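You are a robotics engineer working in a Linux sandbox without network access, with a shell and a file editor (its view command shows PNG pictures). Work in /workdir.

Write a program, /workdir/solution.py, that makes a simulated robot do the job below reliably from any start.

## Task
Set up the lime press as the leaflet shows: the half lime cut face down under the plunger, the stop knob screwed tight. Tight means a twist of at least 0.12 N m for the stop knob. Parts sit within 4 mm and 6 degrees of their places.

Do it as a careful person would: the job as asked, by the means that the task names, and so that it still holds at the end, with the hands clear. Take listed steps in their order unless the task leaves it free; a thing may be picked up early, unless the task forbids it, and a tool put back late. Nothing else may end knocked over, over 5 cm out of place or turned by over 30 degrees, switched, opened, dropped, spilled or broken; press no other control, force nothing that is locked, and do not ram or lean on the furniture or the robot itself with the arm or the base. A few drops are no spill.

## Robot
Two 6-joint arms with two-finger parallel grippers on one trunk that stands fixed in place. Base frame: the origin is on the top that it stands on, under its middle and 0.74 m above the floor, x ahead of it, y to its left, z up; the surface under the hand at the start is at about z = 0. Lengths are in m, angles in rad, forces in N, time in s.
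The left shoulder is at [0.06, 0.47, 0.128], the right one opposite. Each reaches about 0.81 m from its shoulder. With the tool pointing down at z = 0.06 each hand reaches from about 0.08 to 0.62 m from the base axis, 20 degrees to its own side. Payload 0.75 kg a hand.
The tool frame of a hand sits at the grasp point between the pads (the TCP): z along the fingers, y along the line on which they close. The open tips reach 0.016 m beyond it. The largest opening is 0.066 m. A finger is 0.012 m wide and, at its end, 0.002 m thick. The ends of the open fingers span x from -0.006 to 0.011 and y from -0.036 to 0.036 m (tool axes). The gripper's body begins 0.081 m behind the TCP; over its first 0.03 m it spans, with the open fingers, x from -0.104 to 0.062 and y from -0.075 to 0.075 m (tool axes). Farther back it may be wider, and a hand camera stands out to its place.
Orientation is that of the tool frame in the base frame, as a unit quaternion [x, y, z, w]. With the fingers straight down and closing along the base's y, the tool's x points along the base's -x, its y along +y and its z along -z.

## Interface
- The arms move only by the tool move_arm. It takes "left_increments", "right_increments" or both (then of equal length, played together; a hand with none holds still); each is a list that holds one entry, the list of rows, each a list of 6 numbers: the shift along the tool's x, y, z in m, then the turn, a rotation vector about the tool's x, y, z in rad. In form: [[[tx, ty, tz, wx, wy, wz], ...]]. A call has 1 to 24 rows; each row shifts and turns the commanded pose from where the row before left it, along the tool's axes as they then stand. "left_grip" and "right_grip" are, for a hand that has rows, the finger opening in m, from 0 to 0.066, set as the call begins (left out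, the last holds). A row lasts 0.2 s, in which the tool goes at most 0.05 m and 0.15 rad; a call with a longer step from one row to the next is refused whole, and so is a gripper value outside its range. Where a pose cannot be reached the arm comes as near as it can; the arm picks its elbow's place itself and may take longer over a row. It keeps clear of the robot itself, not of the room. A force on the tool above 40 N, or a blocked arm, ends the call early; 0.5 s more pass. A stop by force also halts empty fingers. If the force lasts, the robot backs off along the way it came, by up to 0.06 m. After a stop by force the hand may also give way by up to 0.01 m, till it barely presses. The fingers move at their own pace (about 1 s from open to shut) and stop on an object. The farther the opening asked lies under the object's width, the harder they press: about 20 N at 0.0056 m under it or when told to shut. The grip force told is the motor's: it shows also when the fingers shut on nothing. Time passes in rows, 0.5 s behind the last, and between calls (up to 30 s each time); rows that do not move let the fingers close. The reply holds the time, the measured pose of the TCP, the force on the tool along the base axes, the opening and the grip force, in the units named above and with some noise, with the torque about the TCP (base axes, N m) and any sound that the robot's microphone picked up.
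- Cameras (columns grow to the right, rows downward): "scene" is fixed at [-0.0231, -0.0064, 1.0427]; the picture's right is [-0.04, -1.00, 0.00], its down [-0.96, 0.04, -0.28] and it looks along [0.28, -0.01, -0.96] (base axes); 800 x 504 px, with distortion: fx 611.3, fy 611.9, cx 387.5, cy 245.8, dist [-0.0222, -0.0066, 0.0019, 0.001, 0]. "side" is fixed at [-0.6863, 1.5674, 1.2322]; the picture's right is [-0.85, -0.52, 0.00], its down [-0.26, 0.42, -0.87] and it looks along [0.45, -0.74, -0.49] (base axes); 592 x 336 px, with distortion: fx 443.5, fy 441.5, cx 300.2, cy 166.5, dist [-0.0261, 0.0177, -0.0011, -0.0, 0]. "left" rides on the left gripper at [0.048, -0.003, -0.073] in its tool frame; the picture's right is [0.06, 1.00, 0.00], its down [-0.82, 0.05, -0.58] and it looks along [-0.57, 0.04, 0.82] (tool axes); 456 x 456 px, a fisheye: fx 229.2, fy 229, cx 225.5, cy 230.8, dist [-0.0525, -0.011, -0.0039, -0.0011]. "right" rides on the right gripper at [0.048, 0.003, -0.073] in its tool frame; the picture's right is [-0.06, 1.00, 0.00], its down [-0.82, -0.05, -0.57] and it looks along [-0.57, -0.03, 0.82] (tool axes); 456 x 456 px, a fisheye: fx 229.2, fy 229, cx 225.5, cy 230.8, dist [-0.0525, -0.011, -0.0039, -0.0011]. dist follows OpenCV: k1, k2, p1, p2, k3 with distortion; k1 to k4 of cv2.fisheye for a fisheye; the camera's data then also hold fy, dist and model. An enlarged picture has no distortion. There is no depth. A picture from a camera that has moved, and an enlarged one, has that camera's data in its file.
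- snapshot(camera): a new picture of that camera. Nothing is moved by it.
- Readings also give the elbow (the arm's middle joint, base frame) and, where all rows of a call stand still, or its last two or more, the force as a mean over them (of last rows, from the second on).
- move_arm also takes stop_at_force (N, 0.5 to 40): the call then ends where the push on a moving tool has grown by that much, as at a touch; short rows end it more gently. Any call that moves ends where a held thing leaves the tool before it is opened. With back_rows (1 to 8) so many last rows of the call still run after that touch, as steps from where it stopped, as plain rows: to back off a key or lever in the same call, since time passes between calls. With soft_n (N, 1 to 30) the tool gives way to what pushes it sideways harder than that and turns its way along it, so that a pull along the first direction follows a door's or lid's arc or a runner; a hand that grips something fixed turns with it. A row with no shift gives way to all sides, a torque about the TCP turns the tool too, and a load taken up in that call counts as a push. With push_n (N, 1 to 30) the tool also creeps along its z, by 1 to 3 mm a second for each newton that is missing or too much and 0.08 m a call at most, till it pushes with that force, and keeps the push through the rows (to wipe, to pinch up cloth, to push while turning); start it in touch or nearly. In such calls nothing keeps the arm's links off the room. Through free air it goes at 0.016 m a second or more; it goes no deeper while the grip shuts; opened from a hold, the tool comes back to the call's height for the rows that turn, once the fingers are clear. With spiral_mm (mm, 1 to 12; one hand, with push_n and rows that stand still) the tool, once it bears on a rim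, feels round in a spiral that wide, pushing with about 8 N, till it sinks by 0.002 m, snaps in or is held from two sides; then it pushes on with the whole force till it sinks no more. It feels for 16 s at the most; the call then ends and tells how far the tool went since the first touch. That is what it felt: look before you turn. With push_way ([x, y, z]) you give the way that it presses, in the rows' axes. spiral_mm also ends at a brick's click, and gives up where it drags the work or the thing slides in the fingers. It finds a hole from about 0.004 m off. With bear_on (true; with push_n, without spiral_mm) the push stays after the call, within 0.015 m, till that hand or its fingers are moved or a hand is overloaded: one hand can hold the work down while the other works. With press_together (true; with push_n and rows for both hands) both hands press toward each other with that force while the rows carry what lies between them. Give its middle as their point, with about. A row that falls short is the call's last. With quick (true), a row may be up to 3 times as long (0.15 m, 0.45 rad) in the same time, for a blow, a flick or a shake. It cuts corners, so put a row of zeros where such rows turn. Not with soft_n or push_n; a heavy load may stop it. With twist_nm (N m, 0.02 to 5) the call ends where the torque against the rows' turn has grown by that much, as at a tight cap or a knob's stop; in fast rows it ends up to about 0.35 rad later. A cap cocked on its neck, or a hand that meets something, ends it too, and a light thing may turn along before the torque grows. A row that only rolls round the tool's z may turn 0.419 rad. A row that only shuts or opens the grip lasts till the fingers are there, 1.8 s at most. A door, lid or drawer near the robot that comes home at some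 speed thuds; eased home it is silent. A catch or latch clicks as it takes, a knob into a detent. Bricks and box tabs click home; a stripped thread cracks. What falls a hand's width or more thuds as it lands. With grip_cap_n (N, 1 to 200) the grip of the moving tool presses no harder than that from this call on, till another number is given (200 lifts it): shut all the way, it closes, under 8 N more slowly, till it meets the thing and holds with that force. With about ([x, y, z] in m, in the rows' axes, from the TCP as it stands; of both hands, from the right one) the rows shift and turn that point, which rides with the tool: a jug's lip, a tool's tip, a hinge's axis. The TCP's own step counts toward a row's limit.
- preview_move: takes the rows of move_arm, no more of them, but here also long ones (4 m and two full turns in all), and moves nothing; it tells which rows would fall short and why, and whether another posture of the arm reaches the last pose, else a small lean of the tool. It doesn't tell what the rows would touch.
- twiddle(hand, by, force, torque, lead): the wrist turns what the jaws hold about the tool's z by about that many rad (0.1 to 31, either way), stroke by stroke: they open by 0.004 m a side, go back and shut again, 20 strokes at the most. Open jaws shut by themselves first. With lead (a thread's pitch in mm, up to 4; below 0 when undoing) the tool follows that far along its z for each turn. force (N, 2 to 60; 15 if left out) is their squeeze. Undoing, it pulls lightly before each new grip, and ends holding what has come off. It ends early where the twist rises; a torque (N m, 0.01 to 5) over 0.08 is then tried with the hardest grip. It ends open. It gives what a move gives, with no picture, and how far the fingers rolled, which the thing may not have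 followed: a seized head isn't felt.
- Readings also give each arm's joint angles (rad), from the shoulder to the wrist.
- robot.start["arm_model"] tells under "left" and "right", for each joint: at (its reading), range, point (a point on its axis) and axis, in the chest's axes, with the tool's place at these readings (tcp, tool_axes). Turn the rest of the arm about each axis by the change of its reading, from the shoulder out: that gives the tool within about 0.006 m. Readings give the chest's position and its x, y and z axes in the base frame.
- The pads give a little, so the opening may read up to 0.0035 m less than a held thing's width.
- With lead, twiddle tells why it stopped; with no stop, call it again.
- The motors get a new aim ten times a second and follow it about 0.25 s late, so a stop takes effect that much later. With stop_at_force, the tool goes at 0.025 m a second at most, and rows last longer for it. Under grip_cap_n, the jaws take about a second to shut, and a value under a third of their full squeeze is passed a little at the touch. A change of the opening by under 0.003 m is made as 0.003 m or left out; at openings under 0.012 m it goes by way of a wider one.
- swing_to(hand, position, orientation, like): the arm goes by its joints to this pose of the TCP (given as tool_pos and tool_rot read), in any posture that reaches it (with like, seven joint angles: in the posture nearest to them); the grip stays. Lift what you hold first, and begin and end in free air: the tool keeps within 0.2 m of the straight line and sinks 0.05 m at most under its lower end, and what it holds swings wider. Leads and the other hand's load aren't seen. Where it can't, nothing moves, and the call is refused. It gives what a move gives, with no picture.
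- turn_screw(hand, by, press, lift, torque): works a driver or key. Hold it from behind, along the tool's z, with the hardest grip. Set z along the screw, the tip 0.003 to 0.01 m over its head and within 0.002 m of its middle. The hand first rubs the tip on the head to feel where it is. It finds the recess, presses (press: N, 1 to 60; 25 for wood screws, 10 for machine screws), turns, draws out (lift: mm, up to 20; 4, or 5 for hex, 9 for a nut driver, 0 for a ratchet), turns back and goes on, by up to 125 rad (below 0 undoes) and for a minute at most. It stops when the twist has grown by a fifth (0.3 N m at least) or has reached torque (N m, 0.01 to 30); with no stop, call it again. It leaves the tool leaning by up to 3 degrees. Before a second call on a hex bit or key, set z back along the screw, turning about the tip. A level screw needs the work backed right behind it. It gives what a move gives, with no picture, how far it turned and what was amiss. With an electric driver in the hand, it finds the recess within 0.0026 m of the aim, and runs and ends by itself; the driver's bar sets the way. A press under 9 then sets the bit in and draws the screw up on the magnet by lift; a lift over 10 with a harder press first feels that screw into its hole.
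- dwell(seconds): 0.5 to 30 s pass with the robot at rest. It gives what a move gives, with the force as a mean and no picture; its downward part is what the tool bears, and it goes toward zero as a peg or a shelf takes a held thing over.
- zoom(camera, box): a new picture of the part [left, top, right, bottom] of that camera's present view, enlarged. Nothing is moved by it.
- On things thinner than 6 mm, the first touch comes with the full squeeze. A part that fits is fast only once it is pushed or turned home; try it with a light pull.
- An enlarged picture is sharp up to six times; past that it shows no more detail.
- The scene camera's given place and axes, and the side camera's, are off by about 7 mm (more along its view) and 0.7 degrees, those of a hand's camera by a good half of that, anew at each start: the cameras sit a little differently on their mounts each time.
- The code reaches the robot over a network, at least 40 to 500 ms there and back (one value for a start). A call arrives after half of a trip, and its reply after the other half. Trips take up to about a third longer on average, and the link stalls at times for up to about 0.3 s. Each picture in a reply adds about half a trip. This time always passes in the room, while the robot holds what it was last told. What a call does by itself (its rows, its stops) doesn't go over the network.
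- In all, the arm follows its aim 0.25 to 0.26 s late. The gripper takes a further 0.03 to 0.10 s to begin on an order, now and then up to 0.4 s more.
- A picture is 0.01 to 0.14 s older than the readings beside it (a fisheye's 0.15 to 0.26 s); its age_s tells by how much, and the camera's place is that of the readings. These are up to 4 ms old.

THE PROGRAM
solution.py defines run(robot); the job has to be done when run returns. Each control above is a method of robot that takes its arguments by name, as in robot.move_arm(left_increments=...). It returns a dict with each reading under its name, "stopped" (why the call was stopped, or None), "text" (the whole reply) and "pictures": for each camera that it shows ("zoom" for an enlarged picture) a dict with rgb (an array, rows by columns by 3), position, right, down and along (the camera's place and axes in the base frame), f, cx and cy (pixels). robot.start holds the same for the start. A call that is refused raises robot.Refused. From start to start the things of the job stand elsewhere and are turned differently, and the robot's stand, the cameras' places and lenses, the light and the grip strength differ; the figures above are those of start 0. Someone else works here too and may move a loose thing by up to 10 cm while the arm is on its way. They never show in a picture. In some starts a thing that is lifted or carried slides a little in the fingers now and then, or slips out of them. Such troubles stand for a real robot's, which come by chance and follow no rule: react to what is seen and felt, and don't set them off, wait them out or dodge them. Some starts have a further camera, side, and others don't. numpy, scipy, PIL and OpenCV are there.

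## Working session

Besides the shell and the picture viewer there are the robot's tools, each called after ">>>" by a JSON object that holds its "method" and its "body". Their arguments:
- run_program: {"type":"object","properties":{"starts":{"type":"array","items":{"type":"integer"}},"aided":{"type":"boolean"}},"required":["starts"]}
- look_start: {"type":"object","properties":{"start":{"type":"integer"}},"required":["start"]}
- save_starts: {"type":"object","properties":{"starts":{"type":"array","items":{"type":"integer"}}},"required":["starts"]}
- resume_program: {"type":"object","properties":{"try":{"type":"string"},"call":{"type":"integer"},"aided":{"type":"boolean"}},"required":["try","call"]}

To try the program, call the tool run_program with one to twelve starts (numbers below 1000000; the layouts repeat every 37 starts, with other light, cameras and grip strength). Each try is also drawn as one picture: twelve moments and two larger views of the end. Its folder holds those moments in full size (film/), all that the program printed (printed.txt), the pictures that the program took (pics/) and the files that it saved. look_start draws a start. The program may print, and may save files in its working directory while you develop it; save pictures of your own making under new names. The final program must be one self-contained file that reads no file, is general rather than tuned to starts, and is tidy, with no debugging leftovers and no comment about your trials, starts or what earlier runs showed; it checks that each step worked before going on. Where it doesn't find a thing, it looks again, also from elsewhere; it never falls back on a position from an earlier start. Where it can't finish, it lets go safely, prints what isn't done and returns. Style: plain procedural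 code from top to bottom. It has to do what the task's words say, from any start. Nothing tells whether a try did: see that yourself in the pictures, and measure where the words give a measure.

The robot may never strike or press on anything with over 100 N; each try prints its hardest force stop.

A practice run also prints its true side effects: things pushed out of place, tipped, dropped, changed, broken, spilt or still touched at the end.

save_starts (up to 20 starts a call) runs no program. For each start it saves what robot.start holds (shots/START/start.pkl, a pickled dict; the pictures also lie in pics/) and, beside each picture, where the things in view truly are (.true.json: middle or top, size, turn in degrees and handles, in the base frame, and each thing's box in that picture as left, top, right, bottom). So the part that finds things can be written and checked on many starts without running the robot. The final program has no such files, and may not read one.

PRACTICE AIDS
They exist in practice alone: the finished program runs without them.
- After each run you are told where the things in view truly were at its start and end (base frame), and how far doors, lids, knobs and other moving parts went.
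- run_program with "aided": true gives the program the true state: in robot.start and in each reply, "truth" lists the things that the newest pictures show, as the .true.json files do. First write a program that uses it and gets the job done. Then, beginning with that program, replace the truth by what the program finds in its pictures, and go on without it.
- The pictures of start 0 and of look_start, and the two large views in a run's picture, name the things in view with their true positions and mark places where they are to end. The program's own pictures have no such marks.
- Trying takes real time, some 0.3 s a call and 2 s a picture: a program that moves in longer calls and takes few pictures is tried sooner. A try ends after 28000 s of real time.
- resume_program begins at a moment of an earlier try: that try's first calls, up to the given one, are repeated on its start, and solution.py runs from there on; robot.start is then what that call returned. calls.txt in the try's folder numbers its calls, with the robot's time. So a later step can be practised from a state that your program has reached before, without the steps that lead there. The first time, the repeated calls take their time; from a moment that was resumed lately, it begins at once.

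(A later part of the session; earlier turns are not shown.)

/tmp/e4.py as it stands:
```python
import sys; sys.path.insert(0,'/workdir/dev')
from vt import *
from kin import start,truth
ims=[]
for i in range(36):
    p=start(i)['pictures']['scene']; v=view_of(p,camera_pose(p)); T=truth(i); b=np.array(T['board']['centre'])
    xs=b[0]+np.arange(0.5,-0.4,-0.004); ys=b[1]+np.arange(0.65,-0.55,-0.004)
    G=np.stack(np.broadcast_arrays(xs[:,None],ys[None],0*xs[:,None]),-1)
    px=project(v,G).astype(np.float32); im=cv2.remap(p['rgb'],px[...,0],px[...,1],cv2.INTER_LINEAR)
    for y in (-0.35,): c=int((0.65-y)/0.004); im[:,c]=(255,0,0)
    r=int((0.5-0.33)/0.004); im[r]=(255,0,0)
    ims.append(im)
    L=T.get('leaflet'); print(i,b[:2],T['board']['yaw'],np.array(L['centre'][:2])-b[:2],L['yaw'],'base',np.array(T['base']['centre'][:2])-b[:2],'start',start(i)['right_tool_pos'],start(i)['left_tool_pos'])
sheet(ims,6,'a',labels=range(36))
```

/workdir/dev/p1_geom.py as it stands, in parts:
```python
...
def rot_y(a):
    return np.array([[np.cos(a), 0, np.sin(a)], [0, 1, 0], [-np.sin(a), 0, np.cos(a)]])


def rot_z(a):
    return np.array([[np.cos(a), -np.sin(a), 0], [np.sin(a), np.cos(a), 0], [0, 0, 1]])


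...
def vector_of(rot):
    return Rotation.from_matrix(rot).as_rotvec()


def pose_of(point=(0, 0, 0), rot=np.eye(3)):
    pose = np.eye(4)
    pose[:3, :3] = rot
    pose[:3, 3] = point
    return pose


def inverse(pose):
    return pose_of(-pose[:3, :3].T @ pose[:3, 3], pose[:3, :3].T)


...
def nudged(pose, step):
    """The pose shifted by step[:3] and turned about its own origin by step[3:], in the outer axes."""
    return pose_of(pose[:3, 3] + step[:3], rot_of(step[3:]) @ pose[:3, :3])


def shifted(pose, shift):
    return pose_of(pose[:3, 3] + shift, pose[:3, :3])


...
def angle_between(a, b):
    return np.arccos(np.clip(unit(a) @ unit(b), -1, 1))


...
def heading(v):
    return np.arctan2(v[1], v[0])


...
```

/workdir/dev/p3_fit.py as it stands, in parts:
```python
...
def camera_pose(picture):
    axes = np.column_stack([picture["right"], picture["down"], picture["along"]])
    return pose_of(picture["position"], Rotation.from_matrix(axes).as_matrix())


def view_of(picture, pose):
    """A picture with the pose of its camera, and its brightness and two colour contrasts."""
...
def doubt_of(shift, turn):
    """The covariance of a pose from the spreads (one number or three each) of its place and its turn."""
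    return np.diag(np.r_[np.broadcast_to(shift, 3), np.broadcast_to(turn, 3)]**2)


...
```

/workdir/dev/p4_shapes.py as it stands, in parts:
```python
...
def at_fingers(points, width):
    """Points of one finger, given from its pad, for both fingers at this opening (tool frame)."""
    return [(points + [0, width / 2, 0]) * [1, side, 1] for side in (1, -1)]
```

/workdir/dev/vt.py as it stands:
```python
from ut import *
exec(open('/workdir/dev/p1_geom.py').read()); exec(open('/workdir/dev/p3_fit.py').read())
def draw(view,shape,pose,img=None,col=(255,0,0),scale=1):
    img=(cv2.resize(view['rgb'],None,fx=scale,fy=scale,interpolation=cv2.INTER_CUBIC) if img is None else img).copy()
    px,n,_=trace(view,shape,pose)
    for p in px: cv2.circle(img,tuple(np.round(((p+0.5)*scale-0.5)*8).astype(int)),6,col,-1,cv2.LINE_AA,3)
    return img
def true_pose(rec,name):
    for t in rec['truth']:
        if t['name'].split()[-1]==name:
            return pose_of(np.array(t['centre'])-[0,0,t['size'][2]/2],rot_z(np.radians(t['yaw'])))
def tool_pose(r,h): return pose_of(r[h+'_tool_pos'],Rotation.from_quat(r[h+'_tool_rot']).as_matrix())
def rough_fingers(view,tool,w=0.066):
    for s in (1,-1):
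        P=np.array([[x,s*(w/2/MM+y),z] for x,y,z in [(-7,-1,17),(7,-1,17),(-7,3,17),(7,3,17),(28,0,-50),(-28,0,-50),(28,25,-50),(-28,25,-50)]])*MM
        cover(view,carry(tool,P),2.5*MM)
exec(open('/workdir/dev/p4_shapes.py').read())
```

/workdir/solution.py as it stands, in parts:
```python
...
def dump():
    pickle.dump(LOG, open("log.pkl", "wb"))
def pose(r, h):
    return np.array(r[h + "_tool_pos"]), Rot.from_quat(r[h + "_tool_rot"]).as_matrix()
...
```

View /workdir/pics/a.png

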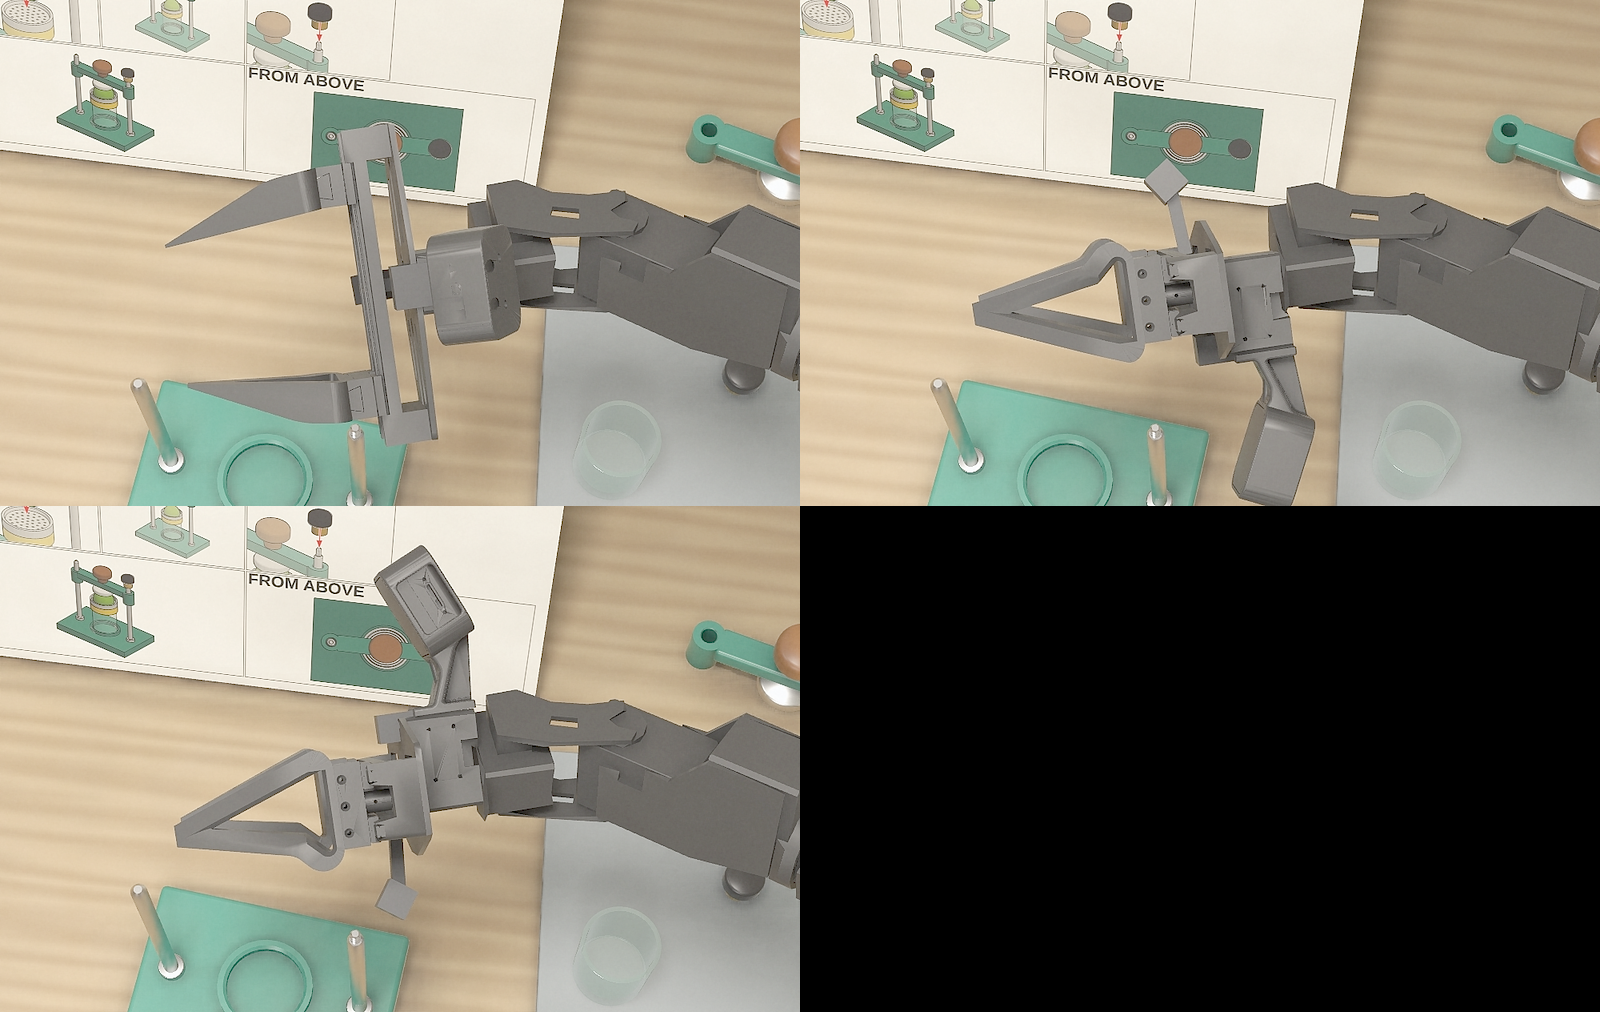

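```bash
cd /workdir/dev; sed -i "s/L=T.get('leaflet');/L=T.get('leaflet',T['board']);/" /tmp/e4.py; python3 /tmp/e4.py
```

```text
0 [ 0.334 -0.208] -91.0 [0.273 0.364] -90.0 base [-0.041  0.276] start [0.3216, -0.2661, 0.2615] [0.3434, 0.0784, 0.2212]
1 [ 0.326 -0.215] -95.0 [0.276 0.309] -92.0 base [-0.026  0.273] start [0.3746, -0.3953, 0.2489] [0.2868, 0.0271, 0.2579]
2 [ 0.354 -0.283] -92.0 [0. 0.] -92.0 base [-0.02   0.298] start [0.2764, -0.3625, 0.321] [0.3952, 0.47, 0.2032]
3 [ 0.346 -0.271] -92.0 [0. 0.] -92.0 base [-0.016  0.309] start [0.2532, -0.3635, 0.2885] [0.3964, 0.4712, 0.2834]
4 [ 0.3   -0.339] -87.0 [0. 0.] -87.0 base [-0.094  0.291] start [0.4026, -0.427, 0.2565] [0.3961, 0.4709, 0.2513]
5 [ 0.329 -0.295] -91.0 [0. 0.] -91.0 base [-0.07   0.254] start [0.2836, -0.3078, 0.3529] [0.3956, 0.4697, 0.2032]
6 [ 0.309 -0.192] -89.0 [0.255 0.346] -91.0 base [-0.059  0.253] start [0.2707, -0.2278, 0.3308] [0.3506, 0.0357, 0.2201]
7 [ 0.286 -0.323] -89.0 [0. 0.] -89.0 base [-0.069  0.341] start [0.3498, -0.3707, 0.301] [0.3968, 0.4695, 0.2961]
8 [ 0.285 -0.2  ] -90.0 [0.277 0.346] -87.0 base [-0.081  0.295] start [0.2715, -0.2266, 0.3221] [0.3953, 0.4695, 0.2029]
9 [ 0.284 -0.247] -90.0 [0.259 0.338] -87.0 base [-0.047  0.309] start [0.3317, -0.4792, 0.2664] [0.2888, 0.0089, 0.2207]
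10 [ 0.285 -0.196] -84.0 [0.281 0.357] -88.0 base [-0.024  0.277] start [0.3964, -0.2984, 0.2228] [0.3451, 0.0725, 0.2205]
11 [ 0.285 -0.25 ] -90.0 [0.243 0.348] -93.0 base [-0.083  0.313] start [0.303, -0.4321, 0.2677] [0.3965, 0.4695, 0.2623]
12 [ 0.305 -0.278] -97.0 [0. 0.] -97.0 base [-0.101  0.323] start [0.3348, -0.3827, 0.304] [0.397, 0.4698, 0.298]
13 [ 0.335 -0.3  ] -90.0 [0. 0.] -90.0 base [-0.079  0.308] start [0.3867, -0.4588, 0.2723] [0.3965, 0.4699, 0.2669]
14 [ 0.285 -0.25 ] -90.0 [0.251 0.341] -82.0 base [-0.029  0.248] start [0.3112, -0.2784, 0.2902] [0.3966, 0.4706, 0.2839]
15 [ 0.301 -0.231] -76.0 [0.274 0.335] -84.0 base [-0.049  0.272] start [0.3077, -0.2835, 0.34] [0.3951, 0.4712, 0.2036]
16 [ 0.335 -0.3  ] -90.0 [0. 0.] -90.0 base [-0.067  0.26 ] start [0.3598, -0.4637, 0.2499] [0.396, 0.4707, 0.2442]
17 [ 0.226 -0.219] -92.0 [0.273 0.385] -89.0 base [-0.058  0.284] start [0.2921, -0.199, 0.293] [0.337, 0.1028, 0.2201]
18 [ 0.236 -0.213] -92.0 [0.284 0.352] -97.0 base [-0.001  0.283] start [0.291, -0.2008, 0.2719] [0.3409, 0.0904, 0.26]
19 [ 0.318 -0.306] -89.0 [0.286 0.34 ] -88.0 base [-0.001  0.314] start [0.3049, -0.4404, 0.3364] [0.2885, -0.0047, 0.2202]
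20 [ 0.225 -0.208] -75.0 [0.264 0.359] -90.0 base [-0.078  0.3  ] start [0.386, -0.2892, 0.2227] [0.3495, 0.0457, 0.2209]
21 [ 0.285 -0.3  ] -90.0 [0. 0.] -90.0 base [-0.089  0.269] start [0.2713, -0.4145, 0.3198] [0.3953, 0.4698, 0.2035]
22 [ 0.361 -0.302] -89.0 [0.221 0.372] -85.0 base [-0.075  0.315] start [0.3223, -0.3373, 0.3292] [0.2876, -0.0061, 0.2205]
23 [ 0.321 -0.181] -96.0 [0.281 0.349] -89.0 base [-0.038  0.269] start [0.3232, -0.2657, 0.296] [0.35, 0.0391, 0.2209]
24 [ 0.285 -0.25 ] -90.0 [0.247 0.338] -96.0 base [-0.086  0.247] start [0.3023, -0.3457, 0.35] [0.3951, 0.4698, 0.2036]
25 [ 0.285 -0.2  ] -90.0 [0.26  0.328] -97.0 base [-0.099  0.281] start [0.3152, -0.2746, 0.2999] [0.3501, 0.0437, 0.2209]
26 [ 0.291 -0.356] -87.0 [0. 0.] -87.0 base [-0.076  0.285] start [0.3508, -0.4255, 0.272] [0.3966, 0.4698, 0.2664]
27 [ 0.234 -0.197] -90.0 [0.254 0.355] -86.0 base [-0.075  0.272] start [0.3769, -0.3306, 0.2227] [0.2881, 0.0035, 0.2207]
28 [ 0.335 -0.3  ] -90.0 [0. 0.] -90.0 base [-0.058  0.301] start [0.2964, -0.4313, 0.3445] [0.3951, 0.47, 0.2034]
29 [ 0.316 -0.168] -84.0 [0.258 0.296] -91.0 base [-0.08   0.262] start [0.3023, -0.2895, 0.313] [0.2881, 0.0156, 0.221]
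30 [ 0.257 -0.178] -90.0 [0.249 0.33 ] -87.0 base [-0.042  0.278] start [0.3183, -0.2712, 0.2761] [0.2886, 0.0063, 0.2204]
31 [ 0.266 -0.237] -83.0 [0.271 0.348] -87.0 base [-0.069  0.273] start [0.3531, -0.4379, 0.2664] [0.3962, 0.4691, 0.2603]
32 [ 0.342 -0.29 ] -88.0 [0.253 0.316] -90.0 base [-0.095  0.302] start [0.4089, -0.419, 0.2654] [0.2889, -0.0034, 0.2236]
33 [ 0.304 -0.269] -87.0 [0.246 0.373] -90.0 base [-0.111  0.3  ] start [0.3137, -0.3221, 0.3197] [0.3953, 0.4698, 0.2035]
34 [ 0.31  -0.205] -80.0 [0.285 0.371] -96.0 base [-0.019  0.298] start [0.3664, -0.1988, 0.2221] [0.3374, 0.103, 0.2215]
35 [ 0.344 -0.184] -93.0 [0.241 0.326] -90.0 base [-0.053  0.268] start [0.287, -0.2061, 0.2872] [0.3517, 0.0334, 0.2233]
```

View /workdir/pics/a.png

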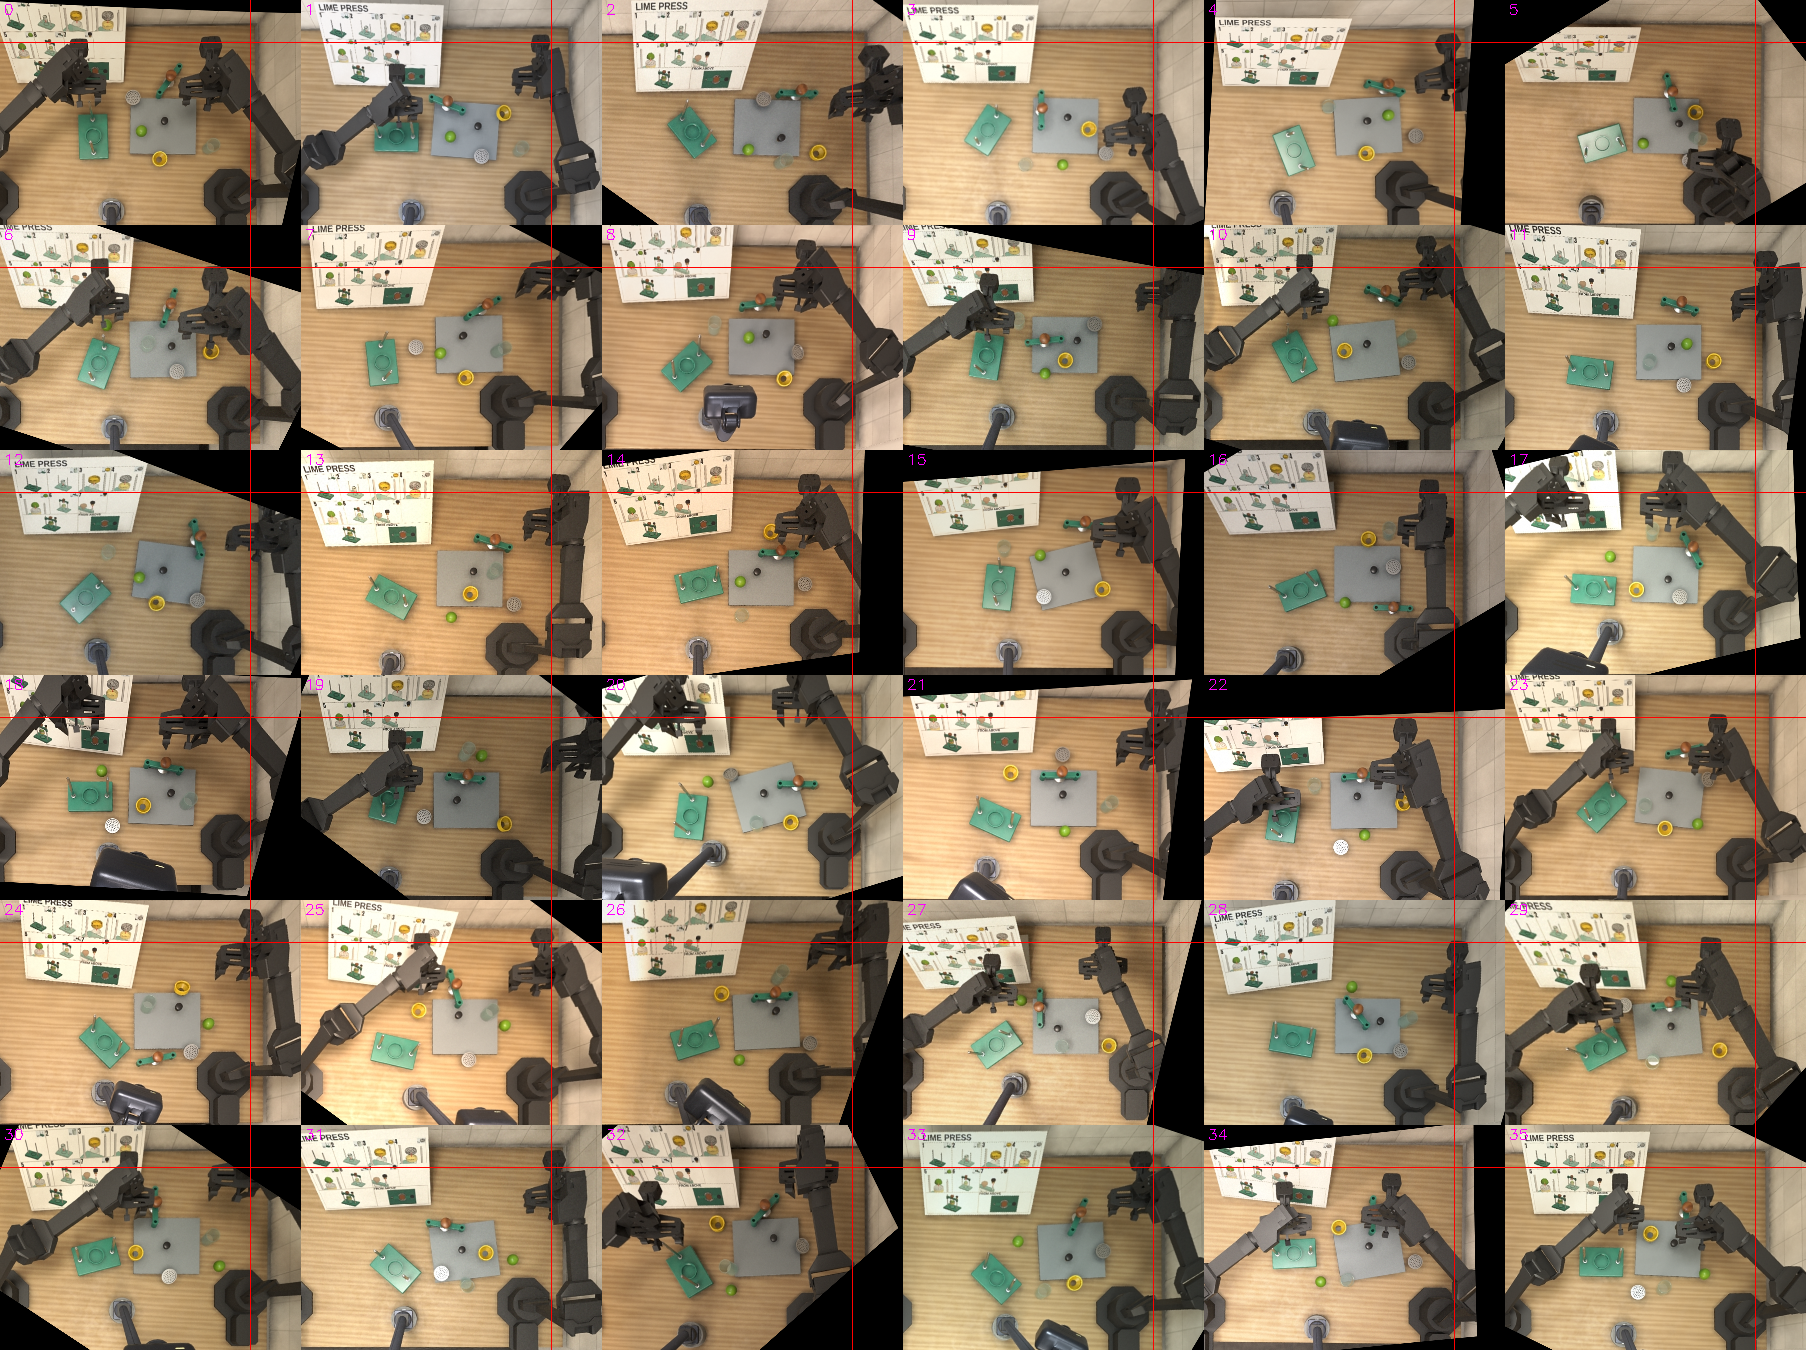

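```bash
cd /workdir/dev; cat > p2_arm.py <<'EOF'


# ---------------------------------------------------------------- the arms' geometry

SHOULDER = {"left": np.array([0.06, 0.47, 0.128]), "right": np.array([0.06, -0.47, 0.128])}
READ_SIGNS = {"left": np.array([-1, 1, 1, -1, 1, -1]), "right": np.ones(6)}
UPPER_ARM = np.array([0.0595, 0, 0.3])
FOREARM = 0.3
HAND_LENGTH = 0.1998
JOINT_LOW = np.array([-2.0, -1.6, 0.36, -2.6, 0.3, -2.95])
JOINT_HIGH = np.array([2.0, 1.15, 2.75, 2.6, 2.15, 2.95])


def links_at(hand, q):
    """The elbow, the wrist, the six joint axes and the tool's pose."""
    upper = rot_z(q[0]) @ rot_y(q[1])
    fore = upper @ rot_y(q[2])
    rolled = fore @ rot_z(q[3])
    rot = rolled @ rot_y(q[4]) @ rot_z(q[5])
    elbow = SHOULDER[hand] + upper @ UPPER_ARM
    wrist = elbow + FOREARM * fore[:, 2]
    axes = np.array([UP, upper[:, 1], upper[:, 1], fore[:, 2], rolled[:, 1], rot[:, 2]])
    return elbow, wrist, axes, pose_of(wrist + HAND_LENGTH * rot[:, 2], rot)


def tool_at(hand, q):
    return links_at(hand, q)[3]


def jacobian(hand, q):
    elbow, wrist, axes, tool = links_at(hand, q)
    pivots = np.array([SHOULDER[hand], SHOULDER[hand], elbow, wrist, wrist, wrist])
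    return np.c_[np.cross(axes, tool[:3, 3] - pivots), axes].T


def joints_at(hand, tool):
    """The joint angles for a tool pose, elbow up; out of reach, those of the stretched arm."""
    span = tool[:3, 3] - HAND_LENGTH * tool[:3, 2] - SHOULDER[hand]
    upper, bend, far = np.linalg.norm(UPPER_ARM), np.arctan2(UPPER_ARM[0], UPPER_ARM[2]), np.linalg.norm(span)
    at_shoulder = np.arccos(np.clip((upper**2 + far**2 - FOREARM**2) / (2 * upper * far), -1, 1))
    at_elbow = np.arccos(np.clip((upper**2 + FOREARM**2 - far**2) / (2 * upper * FOREARM), -1, 1))
    swing, lean, fold = heading(span), angle_between(span, UP) - at_shoulder - bend, np.pi - at_elbow + bend
    rest = (rot_z(swing) @ rot_y(lean + fold)).T @ tool[:3, :3]
    return np.array([swing, lean, fold, heading(rest[:, 2]), np.arccos(np.clip(rest[2, 2], -1, 1)),
                     np.arctan2(rest[2, 1], -rest[2, 0])])


def pointing(azimuth, tilt):
    """The tool's axes with the fingers leaning from straight down toward the azimuth, the camera under them."""
    return rot_z(azimuth) @ rot_y(np.pi - tilt)
EOF
cat > p5_belief.py <<'EOF'


# ---------------------------------------------------------------- what is known: one Kalman filter
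# It holds each arm's joint offsets, the slack that these leave at the hand, the scene camera and the things.

BLOCKS = ["left", "left slack", "right", "right slack", "scene"] + list(SHAPES)
SLACK = doubt_of(1.2 * MM, 0.3 * DEG)
ON_TABLE = doubt_of((8 * MM, 8 * MM, 0.1 * MM), (0.03 * DEG, 0.03 * DEG, 4 * DEG))
belief = {}
spread = np.zeros((6 * len(BLOCKS), 6 * len(BLOCKS)))
arms = {}
now = {}


def block(name):
    return slice(6 * BLOCKS.index(name), 6 * BLOCKS.index(name) + 6)


def believe(name, value, doubt):
    """Starts anew with one block."""
    belief[name] = value
    spread[block(name), :] = spread[:, block(name)] = 0
    spread[block(name), block(name)] = doubt


def loosen(name, doubt):
    spread[block(name), block(name)] += doubt


def forget_slack(hand, distance):
    """The slack changes as the arm moves on."""
    kept, name = np.exp(-distance / 0.25), hand + " slack"
    belief[name] *= kept
    spread[block(name), :] *= kept
    spread[:, block(name)] *= kept
    loosen(name, (1 - kept**2) * SLACK)


def learn(links, step, before, after):
    """Takes in that links @ state is off by step, and is now known with the doubt after instead of before."""
    gain = spread @ links.T @ np.linalg.inv(before)
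    spread[:] += gain @ (after - before) @ gain.T
    for name, value in belief.items():
        change = gain[block(name)] @ step
        belief[name] = nudged(value, change) if value.ndim == 2 else value + change


def joints(hand):
    """The joint readings, made finer with the reading of the tool's place."""
    q = np.array(now["reading"][hand + "_joint angles"])[[0, 1, 3, 4, 5, 6]] * READ_SIGNS[hand]
    miss = now["reading"][hand + "_tool_pos"] - tool_at(hand, q)[:3, 3]
    return q + np.linalg.pinv(jacobian(hand, q)[:3]) @ miss


def true_tool(hand, q=None):
    return nudged(tool_at(hand, (joints(hand) if q is None else q) + belief[hand]), belief[hand + " slack"])


def joints_for(hand, tool):
    """The joint readings at which the tool truly has this pose."""
    return joints_at(hand, nudged(tool, -belief[hand + " slack"])) - belief[hand]


def opening(hand):
    return now["reading"][hand + "_gripper_width"]


def true_camera(camera):
    return belief["scene"] if camera == "scene" else true_tool(camera) @ arms[camera]["mount"]


def links_of(camera, name):
    """How the state moves a thing as this camera sees it."""
    pivot = belief["scene"] if camera == "scene" else true_tool(camera)
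    lever = -np.eye(6)
    lever[:3, 3:] = np.cross(pivot[:3, 3] - belief[name][:3, 3], np.eye(3))
    links = np.zeros((6, len(spread)))
    links[:, block(name)] = np.eye(6)
    if camera == "scene":
        links[:, block("scene")] = lever
    else:
        links[:, block(camera)] = lever @ jacobian(camera, joints(camera) + belief[camera])
        links[:, block(camera + " slack")] = lever
    return links


def begin(robot):
    """Sets up the filter, and finds where each hand's camera sits from the fingers in its first picture."""
    now.clear()
    belief.clear()
    now.update(robot=robot, reading=robot.start, room=[], placed=[])
    believe("scene", camera_pose(robot.start["pictures"]["scene"]), doubt_of((5 * MM, 5 * MM, 9 * MM), 0.6 * DEG))
    offsets = np.diag([0.8, 1.2, 1.8, 4.5, 1.8, 4.0]) * DEG
    offsets[0, 3] = -0.39 * offsets[3, 3]
    for hand in SHOULDER:
        believe(hand, np.zeros(6), offsets @ offsets.T)
        believe(hand + " slack", np.zeros(6), SLACK)
        picture = robot.start["pictures"].get(hand) or robot.snapshot(camera=hand)["pictures"][hand]
        mount = inverse(true_tool(hand)) @ camera_pose(picture)
        fingers = {"lines": np.concatenate(at_fingers(FINGER_EDGES, opening(hand))), "faint": 0.05}
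        seen = fit([view_of(picture, mount)], fingers, np.eye(4), doubt_of(5 * MM, 0.3 * DEG), 30)[0]
        arms[hand] = {"mount": inverse(seen) @ mount, "command": joints(hand), "trim": np.zeros(6), "held": None}
EOF
cat > p6_move.py <<'EOF'


# ---------------------------------------------------------------- moving

def friction_band(hand, q):
    """How far each joint's command has to lead before it turns backward, and forward."""
    reach = np.linalg.norm((links_at(hand, q)[1] - SHOULDER[hand])[:2])
    return -np.array([3.5, 2 + 52 * reach, 14, 2, 4, 2.5]) / 1000, np.array([3.5, 0, 0, 2, 4, 2.5]) / 1000


def steps_between(hand, a, b, pace):
    """Joint angles from a (left out) to b, at most pace apart at the tool."""
    way = gap(tool_at(hand, b), tool_at(hand, a))
    count = int(max(np.linalg.norm(way[:3]), 0.3 * np.linalg.norm(b - a), 0.3 * np.linalg.norm(way[3:])) / pace) + 1
    return list(np.linspace(a, b, count + 1)[1:])


def send(hand, commands, **options):
    """Plays joint commands as rows. Gives whether they ran to the end."""
    arm = arms[hand]
    poses = [tool_at(hand, q) for q in [arm["command"]] + commands]
    steps = [inverse(a) @ b for a, b in zip(poses, poses[1:])]
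    rows = [np.r_[step[:3, 3], vector_of(step[:3, :3])].tolist() for step in steps] + [[0.0] * 6]
    arm["command"] = (commands or [arm["command"]])[-1]
    for first in range(0, len(rows), 24):
        now["reading"] = now["robot"].move_arm(**{hand + "_increments": [rows[first:first + 24]]}, **options)
        if now["reading"]["stopped"]:
            break
    astray = gap(tool_at(hand, arm["command"]), tool_at(hand, joints(hand)))
    if now["reading"]["stopped"] or np.linalg.norm(astray[:3]) > 0.045 or np.linalg.norm(astray[3:]) > 0.12:
        arm.update(command=joints(hand), trim=np.zeros(6))
        return False
    return True


def follow(hand, path, touching=False, **options):
    """Moves through joint readings, leading each joint by its friction, and learns from where it comes to rest."""
    arm, start = arms[hand], joints(hand)
    lead, commands = arm["command"] - start, []
    for before, q in zip([start] + path, path):
        back, forth = friction_band(hand, q) + arm["trim"]
        lead = np.clip(lead + 12 * (q - before), back, forth)
        commands.append(q + lead)
    through = send(hand, commands, **options)
    end = joints(hand)
    forget_slack(hand, 0.3 * np.linalg.norm(end - start))
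    if through and not touching:
        lag, last_way = arm["command"] - end, path[-1] - ([start] + path)[-2]
        sliding = (np.abs(end - start) > 0.004) & (np.abs(last_way) > 0.002) & ((end - start) * last_way > 0)
        arm["trim"] += np.where(sliding, 0.7 * (lag - np.where(last_way > 0, forth, back)),
                                lag - np.clip(lag, back, forth))
    return through


def straight(hand, start, goal, pace):
    """Joint readings along the straight way between two tool poses."""
    way = gap(goal, start)
    count = int(max(np.linalg.norm(way[:3]), 0.3 * np.linalg.norm(way[3:])) / pace) + 1
    return [joints_for(hand, nudged(start, way * (i + 1) / count)) for i in range(count)]


def glide(hand, goal, pace=8 * MM, **options):
    return follow(hand, straight(hand, true_tool(hand), goal, pace), **options)


def settle(hand, goal, within=0.8 * MM, pace=8 * MM):
    """Glides to a pose and corrects until the tool rests there."""
    for _ in range(7):
        miss = gap(goal, true_tool(hand))
        if np.linalg.norm(miss[:3]) < within and np.linalg.norm(miss[3:]) < 14 * within:
            return True
        if not glide(hand, goal, pace):
            break
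    return False


def set_fingers(hand, width, force=200):
    send(hand, [arms[hand]["command"]] * 6, grip_cap_n=force, **{hand + "_grip": float(np.clip(width, 0, 0.066))})


def park(hand):
    """Lifts the hand and takes it to its own side, where it hides nothing."""
    tool = true_tool(hand)
    glide(hand, shifted(tool, max(0.29 - tool[2, 3], 0.01) * UP), 20 * MM)
    side = np.sign(SHOULDER[hand][1])
    glide(hand, pose_of((0.27, 0.43 * side, 0.35), pointing(-20 * DEG * side, 0)), 25 * MM)
EOF
cat > build.py <<'EOF'
import sys,glob
parts=sorted(glob.glob('/workdir/dev/p[0-9]*_*.py'))
src=''.join(open(p).read() for p in parts)
for extra in sys.argv[1:]: src+='\n\n'+open(extra).read()
open('/workdir/solution.py','w').write(src)
print(len(src.split('\n')),'lines')
EOF
cat > x_data.py <<'EOF'
import pickle
np.set_printoptions(precision=4, suppress=True, linewidth=200)
def run(robot):
    begin(robot)
    LOG=[robot.start]
    for hand in ("left","right"):
        park(hand); print(hand, now["reading"]["time"], now["reading"]["stopped"], true_tool(hand)[:3,3])
    for c in ("scene","right"):
        r=robot.snapshot(camera=c); r=dict(r,at={k:v for k,v in now["reading"].items()},tag=c); LOG.append(r)
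    LOG[0]=dict(LOG[0],tag='start')
    pickle.dump(LOG,open("log.pkl","wb"))
EOF
python3 build.py x_data.py
```

```text
623 lines
```

>>> {"method": "run_program", "body": {"starts": [0,1,2,3,4,5,6,7,8,9,10,11], "aided": true}}

```text
start 0: the program ran to its end; ended at 10 s after 6 calls; force stops 0; side effects: none; picture: runs/013_start0/film.png
truly, at the start (base frame, m): lime press base middle [0.293, 0.068, 0.092], turned -179.0 degrees; juice glass middle [0.244, -0.386, 0.03], turned 170.0 degrees; drip collar middle [0.202, -0.191, 0.012], turned 78.0 degrees; pip strainer middle [0.439, -0.089, 0.019], turned 27.0 degrees; half lime middle [0.314, -0.122, 0.023], turned 68.0 degrees; plunger bar middle [0.506, -0.23, 0.037], turned -37.0 degrees; stop knob middle [0.347, -0.209, 0.024], turned 38.0 degrees; press board middle [0.334, -0.208, 0.005], turned -91.0 degrees; lime press leaflet middle [0.607, 0.156, 0.133], turned -90.0 degrees
truly, at the end (base frame, m): lime press base middle [0.293, 0.068, 0.092], turned -179.0 degrees; juice glass middle [0.244, -0.386, 0.03], turned 170.0 degrees; drip collar middle [0.202, -0.191, 0.012], turned 78.0 degrees; pip strainer middle [0.439, -0.089, 0.019], turned 27.0 degrees; half lime middle [0.314, -0.122, 0.023], turned 68.0 degrees; plunger bar middle [0.506, -0.23, 0.037], turned -37.0 degrees; stop knob middle [0.347, -0.209, 0.024], turned 38.0 degrees; press board middle [0.334, -0.208, 0.005], turned -91.0 degrees
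left 5.6 None [0.2744 0.4295 0.3619]
right 9.2 None [ 0.2703 -0.4334  0.3526]

start 1: the program ran to its end; ended at 9 s after 6 calls; force stops 0; side effects: none; picture: runs/013_start1/film.png
truly, at the start (base frame, m): lime press base middle [0.3, 0.058, 0.092], turned 89.0 degrees; juice glass middle [0.242, -0.425, 0.03], turned -120.0 degrees; drip collar middle [0.388, -0.363, 0.017], turned -159.0 degrees; pip strainer middle [0.217, -0.274, 0.019], turned -7.0 degrees; half lime middle [0.299, -0.155, 0.023], turned -85.0 degrees; plunger bar middle [0.42, -0.141, 0.042], turned 67.0 degrees; stop knob middle [0.334, -0.261, 0.024], turned 85.0 degrees; press board middle [0.326, -0.215, 0.005], turned -95.0 degrees; lime press leaflet middle [0.602, 0.094, 0.133], turned -92.0 degrees
truly, at the end (base frame, m): lime press base middle [0.3, 0.058, 0.092], turned 89.0 degrees; juice glass middle [0.242, -0.425, 0.03], turned -120.0 degrees; drip collar middle [0.388, -0.363, 0.017], turned -159.0 degrees; pip strainer middle [0.217, -0.274, 0.019], turned -7.0 degrees; half lime middle [0.299, -0.155, 0.023], turned -85.0 degrees; plunger bar middle [0.42, -0.141, 0.042], turned 67.0 degrees; stop knob middle [0.334, -0.261, 0.024], turned 85.0 degrees; press board middle [0.326, -0.215, 0.005], turned -95.0 degrees
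left 5.6 None [0.2716 0.4325 0.3656]
right 8.8 None [ 0.2698 -0.4311  0.3497]

start 2: the program ran to its end; ended at 9 s after 6 calls; force stops 0; side effects: none; picture: runs/013_start2/film.png
truly, at the start (base frame, m): lime press base middle [0.334, 0.015, 0.092], turned 38.0 degrees; juice glass middle [0.211, -0.333, 0.03], turned 121.0 degrees; drip collar middle [0.249, -0.478, 0.011], turned -99.0 degrees; pip strainer middle [0.458, -0.263, 0.019], turned -169.0 degrees; half lime middle [0.265, -0.206, 0.023], turned -161.0 degrees; plunger bar middle [0.481, -0.397, 0.032], turned 88.0 degrees; stop knob middle [0.305, -0.329, 0.024], turned 142.0 degrees; press board middle [0.354, -0.283, 0.005], turned -92.0 degrees
truly, at the end (base frame, m): lime press base middle [0.334, 0.015, 0.092], turned 38.0 degrees; juice glass middle [0.211, -0.333, 0.03], turned 121.0 degrees; drip collar middle [0.249, -0.478, 0.011], turned -99.0 degrees; pip strainer middle [0.458, -0.263, 0.019], turned -169.0 degrees; half lime middle [0.265, -0.206, 0.023], turned -161.0 degrees; plunger bar middle [0.481, -0.397, 0.032], turned 88.0 degrees; stop knob middle [0.305, -0.329, 0.024], turned 142.0 degrees; press board middle [0.354, -0.283, 0.005], turned -92.0 degrees
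left 4.5 None [0.2696 0.4318 0.3513]
right 7.9 None [ 0.2695 -0.4299  0.35  ]

start 3: the program ran to its end; ended at 6 s after 6 calls; force stops 0; side effects: none; picture: runs/013_start3/film.png
truly, at the start (base frame, m): lime press base middle [0.33, 0.038, 0.092], turned -33.0 degrees; juice glass middle [0.19, -0.107, 0.03], turned 7.0 degrees; drip collar middle [0.328, -0.358, 0.021], turned 114.0 degrees; pip strainer middle [0.234, -0.428, 0.009], turned 19.0 degrees; half lime middle [0.191, -0.26, 0.013], turned -178.0 degrees; plunger bar middle [0.403, -0.172, 0.042], turned 180.0 degrees; stop knob middle [0.374, -0.275, 0.024], turned 54.0 degrees; press board middle [0.346, -0.271, 0.005], turned -92.0 degrees
truly, at the end (base frame, m): lime press base middle [0.33, 0.038, 0.092], turned -33.0 degrees; juice glass middle [0.19, -0.107, 0.03], turned 7.0 degrees; drip collar middle [0.328, -0.358, 0.021], turned 114.0 degrees; pip strainer middle [0.234, -0.428, 0.009], turned 19.0 degrees; half lime middle [0.191, -0.26, 0.013], turned -178.0 degrees; plunger bar middle [0.403, -0.172, 0.042], turned 180.0 degrees; stop knob middle [0.374, -0.275, 0.024], turned 54.0 degrees; press board middle [0.346, -0.271, 0.005], turned -92.0 degrees
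left 3.2 None [0.2689 0.4283 0.3509]
right 6.0 None [ 0.2705 -0.4305  0.3508]

start 4: the program ran to its end; ended at 7 s after 6 calls; force stops 0; side effects: none; picture: runs/013_start4/film.png
truly, at the start (base frame, m): lime press base middle [0.206, -0.048, 0.092], turned 21.0 degrees; juice glass middle [0.371, -0.179, 0.035], turned 64.0 degrees; drip collar middle [0.193, -0.325, 0.021], turned -162.0 degrees; pip strainer middle [0.259, -0.522, 0.009], turned 178.0 degrees; half lime middle [0.341, -0.417, 0.023], turned -91.0 degrees; plunger bar middle [0.449, -0.4, 0.036], turned -106.0 degrees; stop knob middle [0.318, -0.329, 0.024], turned -112.0 degrees; press board middle [0.3, -0.339, 0.005], turned -87.0 degrees
truly, at the end (base frame, m): lime press base middle [0.206, -0.048, 0.092], turned 21.0 degrees; juice glass middle [0.371, -0.179, 0.035], turned 64.0 degrees; drip collar middle [0.193, -0.325, 0.021], turned -162.0 degrees; pip strainer middle [0.259, -0.522, 0.009], turned 178.0 degrees; half lime middle [0.341, -0.417, 0.023], turned -91.0 degrees; plunger bar middle [0.449, -0.4, 0.036], turned -106.0 degrees; stop knob middle [0.318, -0.329, 0.024], turned -112.0 degrees; press board middle [0.3, -0.339, 0.005], turned -87.0 degrees
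left 3.4 None [0.2704 0.4308 0.3509]
right 6.6 None [ 0.2687 -0.4305  0.3506]

start 5: the program ran to its end; ended at 8 s after 6 calls; force stops 0; side effects: none; picture: runs/013_start5/film.png
truly, at the start (base frame, m): lime press base middle [0.259, -0.041, 0.092], turned 107.0 degrees; juice glass middle [0.285, -0.409, 0.04], turned 170.0 degrees; drip collar middle [0.385, -0.404, 0.021], turned -85.0 degrees; pip strainer middle [0.194, -0.385, 0.01], turned 16.0 degrees; half lime middle [0.26, -0.204, 0.023], turned 89.0 degrees; plunger bar middle [0.462, -0.305, 0.04], turned 11.0 degrees; stop knob middle [0.34, -0.34, 0.024], turned 89.0 degrees; press board middle [0.329, -0.295, 0.005], turned -91.0 degrees
truly, at the end (base frame, m): lime press base middle [0.259, -0.041, 0.092], turned 107.0 degrees; juice glass middle [0.285, -0.409, 0.04], turned 170.0 degrees; drip collar middle [0.385, -0.404, 0.021], turned -85.0 degrees; pip strainer middle [0.194, -0.385, 0.01], turned 16.0 degrees; half lime middle [0.26, -0.204, 0.023], turned 89.0 degrees; plunger bar middle [0.462, -0.305, 0.04], turned 11.0 degrees; stop knob middle [0.34, -0.34, 0.024], turned 89.0 degrees; press board middle [0.329, -0.295, 0.005], turned -91.0 degrees
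left 4.2 None [0.2702 0.4296 0.3508]
right 7.2 None [ 0.269  -0.43    0.3518]

start 6: the program ran to its end; ended at 10 s after 6 calls; force stops 0; side effects: none; picture: runs/013_start6/film.png
truly, at the start (base frame, m): lime press base middle [0.25, 0.061, 0.092], turned -20.0 degrees; juice glass middle [0.319, -0.126, 0.04], turned -75.0 degrees; drip collar middle [0.298, -0.377, 0.011], turned -144.0 degrees; pip strainer middle [0.217, -0.242, 0.019], turned -12.0 degrees; half lime middle [0.404, 0.03, 0.013], turned 65.0 degrees; plunger bar middle [0.465, -0.211, 0.038], turned -19.0 degrees; stop knob middle [0.315, -0.221, 0.024], turned -144.0 degrees; lime press leaflet middle [0.564, 0.154, 0.133], turned -91.0 degrees; press board middle [0.309, -0.192, 0.005], turned -89.0 degrees
truly, at the end (base frame, m): lime press base middle [0.25, 0.061, 0.092], turned -20.0 degrees; juice glass middle [0.319, -0.126, 0.04], turned -75.0 degrees; drip collar middle [0.298, -0.377, 0.011], turned -144.0 degrees; pip strainer middle [0.217, -0.242, 0.019], turned -12.0 degrees; half lime middle [0.404, 0.03, 0.013], turned 65.0 degrees; plunger bar middle [0.465, -0.211, 0.038], turned -19.0 degrees; stop knob middle [0.315, -0.221, 0.024], turned -144.0 degrees; press board middle [0.309, -0.192, 0.005], turned -89.0 degrees
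left 5.8 None [0.2725 0.4349 0.3542]
right 9.5 None [ 0.2692 -0.4314  0.3513]

start 7: the program ran to its end; ended at 7 s after 6 calls; force stops 0; side effects: none; picture: runs/013_start7/film.png
truly, at the start (base frame, m): lime press base middle [0.217, 0.018, 0.092], turned -174.0 degrees; juice glass middle [0.255, -0.428, 0.04], turned -67.0 degrees; drip collar middle [0.154, -0.305, 0.012], turned -82.0 degrees; pip strainer middle [0.274, -0.113, 0.009], turned 179.0 degrees; half lime middle [0.251, -0.209, 0.023], turned 117.0 degrees; plunger bar middle [0.421, -0.369, 0.038], turned -61.0 degrees; stop knob middle [0.314, -0.291, 0.024], turned -59.0 degrees; press board middle [0.286, -0.323, 0.005], turned -89.0 degrees
truly, at the end (base frame, m): lime press base middle [0.217, 0.018, 0.092], turned -174.0 degrees; juice glass middle [0.255, -0.428, 0.04], turned -67.0 degrees; drip collar middle [0.154, -0.305, 0.012], turned -82.0 degrees; pip strainer middle [0.274, -0.113, 0.009], turned 179.0 degrees; half lime middle [0.251, -0.209, 0.023], turned 117.0 degrees; plunger bar middle [0.421, -0.369, 0.038], turned -61.0 degrees; stop knob middle [0.314, -0.291, 0.024], turned -59.0 degrees; press board middle [0.286, -0.323, 0.005], turned -89.0 degrees
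left 3.2 None [0.2689 0.4303 0.3504]
right 6.1 None [ 0.2712 -0.4298  0.3511]

start 8: the program ran to its end; ended at 9 s after 6 calls; force stops 0; side effects: none; picture: runs/013_start8/film.png
truly, at the start (base frame, m): lime press base middle [0.204, 0.095, 0.092], turned -47.0 degrees; juice glass middle [0.353, -0.011, 0.03], turned -98.0 degrees; drip collar middle [0.158, -0.287, 0.016], turned 7.0 degrees; pip strainer middle [0.259, -0.336, 0.017], turned -30.0 degrees; half lime middle [0.318, -0.149, 0.023], turned 65.0 degrees; plunger bar middle [0.448, -0.186, 0.032], turned -80.0 degrees; stop knob middle [0.326, -0.213, 0.024], turned 11.0 degrees; press board middle [0.285, -0.2, 0.005], turned -90.0 degrees; lime press leaflet middle [0.562, 0.146, 0.133], turned -87.0 degrees
truly, at the end (base frame, m): lime press base middle [0.204, 0.095, 0.092], turned -47.0 degrees; juice glass middle [0.353, -0.011, 0.03], turned -98.0 degrees; drip collar middle [0.158, -0.287, 0.016], turned 7.0 degrees; pip strainer middle [0.259, -0.336, 0.017], turned -30.0 degrees; half lime middle [0.318, -0.149, 0.023], turned 65.0 degrees; plunger bar middle [0.448, -0.186, 0.032], turned -80.0 degrees; stop knob middle [0.326, -0.213, 0.024], turned 11.0 degrees; press board middle [0.285, -0.2, 0.005], turned -90.0 degrees
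left 4.2 None [0.2695 0.4291 0.3511]
right 8.1 None [ 0.2693 -0.4317  0.351 ]

start 9: the program ran to its end; ended at 9 s after 6 calls; force stops 0; side effects: none; picture: runs/013_start9/film.png
truly, at the start (base frame, m): lime press base middle [0.237, 0.062, 0.092], turned 171.0 degrees; juice glass middle [0.368, -0.064, 0.03], turned 97.0 degrees; drip collar middle [0.219, -0.247, 0.021], turned 90.0 degrees; pip strainer middle [0.36, -0.361, 0.019], turned 17.0 degrees; half lime middle [0.167, -0.169, 0.02], turned 143.0 degrees; plunger bar middle [0.294, -0.165, 0.042], turned 96.0 degrees; stop knob middle [0.296, -0.292, 0.024], turned 90.0 degrees; lime press leaflet middle [0.543, 0.091, 0.133], turned -87.0 degrees; press board middle [0.284, -0.247, 0.005], turned -90.0 degrees
truly, at the end (base frame, m): lime press base middle [0.237, 0.062, 0.092], turned 171.0 degrees; juice glass middle [0.368, -0.064, 0.03], turned 97.0 degrees; drip collar middle [0.219, -0.247, 0.021], turned 90.0 degrees; pip strainer middle [0.36, -0.361, 0.019], turned 17.0 degrees; half lime middle [0.167, -0.169, 0.02], turned 143.0 degrees; plunger bar middle [0.294, -0.165, 0.042], turned 96.0 degrees; stop knob middle [0.296, -0.292, 0.024], turned 90.0 degrees; press board middle [0.284, -0.247, 0.005], turned -90.0 degrees
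left 5.9 None [0.2748 0.4342 0.3672]
right 8.8 None [ 0.269  -0.4313  0.3518]

start 10: the program ran to its end; ended at 10 s after 6 calls; force stops 0; side effects: none; picture: runs/013_start10/film.png
truly, at the start (base frame, m): lime press base middle [0.261, 0.081, 0.092], turned -152.0 degrees; juice glass middle [0.324, -0.35, 0.035], turned 82.0 degrees; drip collar middle [0.278, -0.112, 0.021], turned -85.0 degrees; pip strainer middle [0.236, -0.365, 0.009], turned 178.0 degrees; half lime middle [0.405, -0.069, 0.017], turned -80.0 degrees; plunger bar middle [0.499, -0.266, 0.032], turned -113.0 degrees; stop knob middle [0.305, -0.199, 0.024], turned 51.0 degrees; press board middle [0.285, -0.196, 0.005], turned -84.0 degrees; lime press leaflet middle [0.566, 0.161, 0.133], turned -88.0 degrees
truly, at the end (base frame, m): lime press base middle [0.261, 0.081, 0.092], turned -152.0 degrees; juice glass middle [0.324, -0.35, 0.035], turned 82.0 degrees; drip collar middle [0.278, -0.112, 0.021], turned -85.0 degrees; pip strainer middle [0.236, -0.365, 0.009], turned 178.0 degrees; half lime middle [0.405, -0.069, 0.017], turned -80.0 degrees; plunger bar middle [0.499, -0.266, 0.032], turned -113.0 degrees; stop knob middle [0.305, -0.199, 0.024], turned 51.0 degrees; press board middle [0.285, -0.196, 0.005], turned -84.0 degrees
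left 5.7 None [0.2724 0.4325 0.3593]
right 9.8 None [ 0.2692 -0.4304  0.3495]

start 11: the program ran to its end; ended at 6 s after 6 calls; force stops 0; side effects: none; picture: runs/013_start11/film.png
truly, at the start (base frame, m): lime press base middle [0.202, 0.063, 0.092], turned -98.0 degrees; juice glass middle [0.234, -0.168, 0.04], turned 101.0 degrees; drip collar middle [0.247, -0.426, 0.011], turned -112.0 degrees; pip strainer middle [0.151, -0.308, 0.01], turned -97.0 degrees; half lime middle [0.316, -0.321, 0.023], turned -18.0 degrees; plunger bar middle [0.464, -0.291, 0.032], turned 72.0 degrees; stop knob middle [0.3, -0.255, 0.024], turned -154.0 degrees; press board middle [0.285, -0.25, 0.005], turned -90.0 degrees; lime press leaflet middle [0.528, 0.098, 0.133], turned -93.0 degrees
truly, at the end (base frame, m): lime press base middle [0.202, 0.063, 0.092], turned -98.0 degrees; juice glass middle [0.234, -0.168, 0.04], turned 101.0 degrees; drip collar middle [0.247, -0.426, 0.011], turned -112.0 degrees; pip strainer middle [0.151, -0.308, 0.01], turned -97.0 degrees; half lime middle [0.316, -0.321, 0.023], turned -18.0 degrees; plunger bar middle [0.464, -0.291, 0.032], turned 72.0 degrees; stop knob middle [0.3, -0.255, 0.024], turned -154.0 degrees; press board middle [0.285, -0.25, 0.005], turned -90.0 degrees
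left 3.3 None [0.2685 0.4295 0.3499]
right 6.2 None [ 0.2696 -0.4295  0.3511]
```

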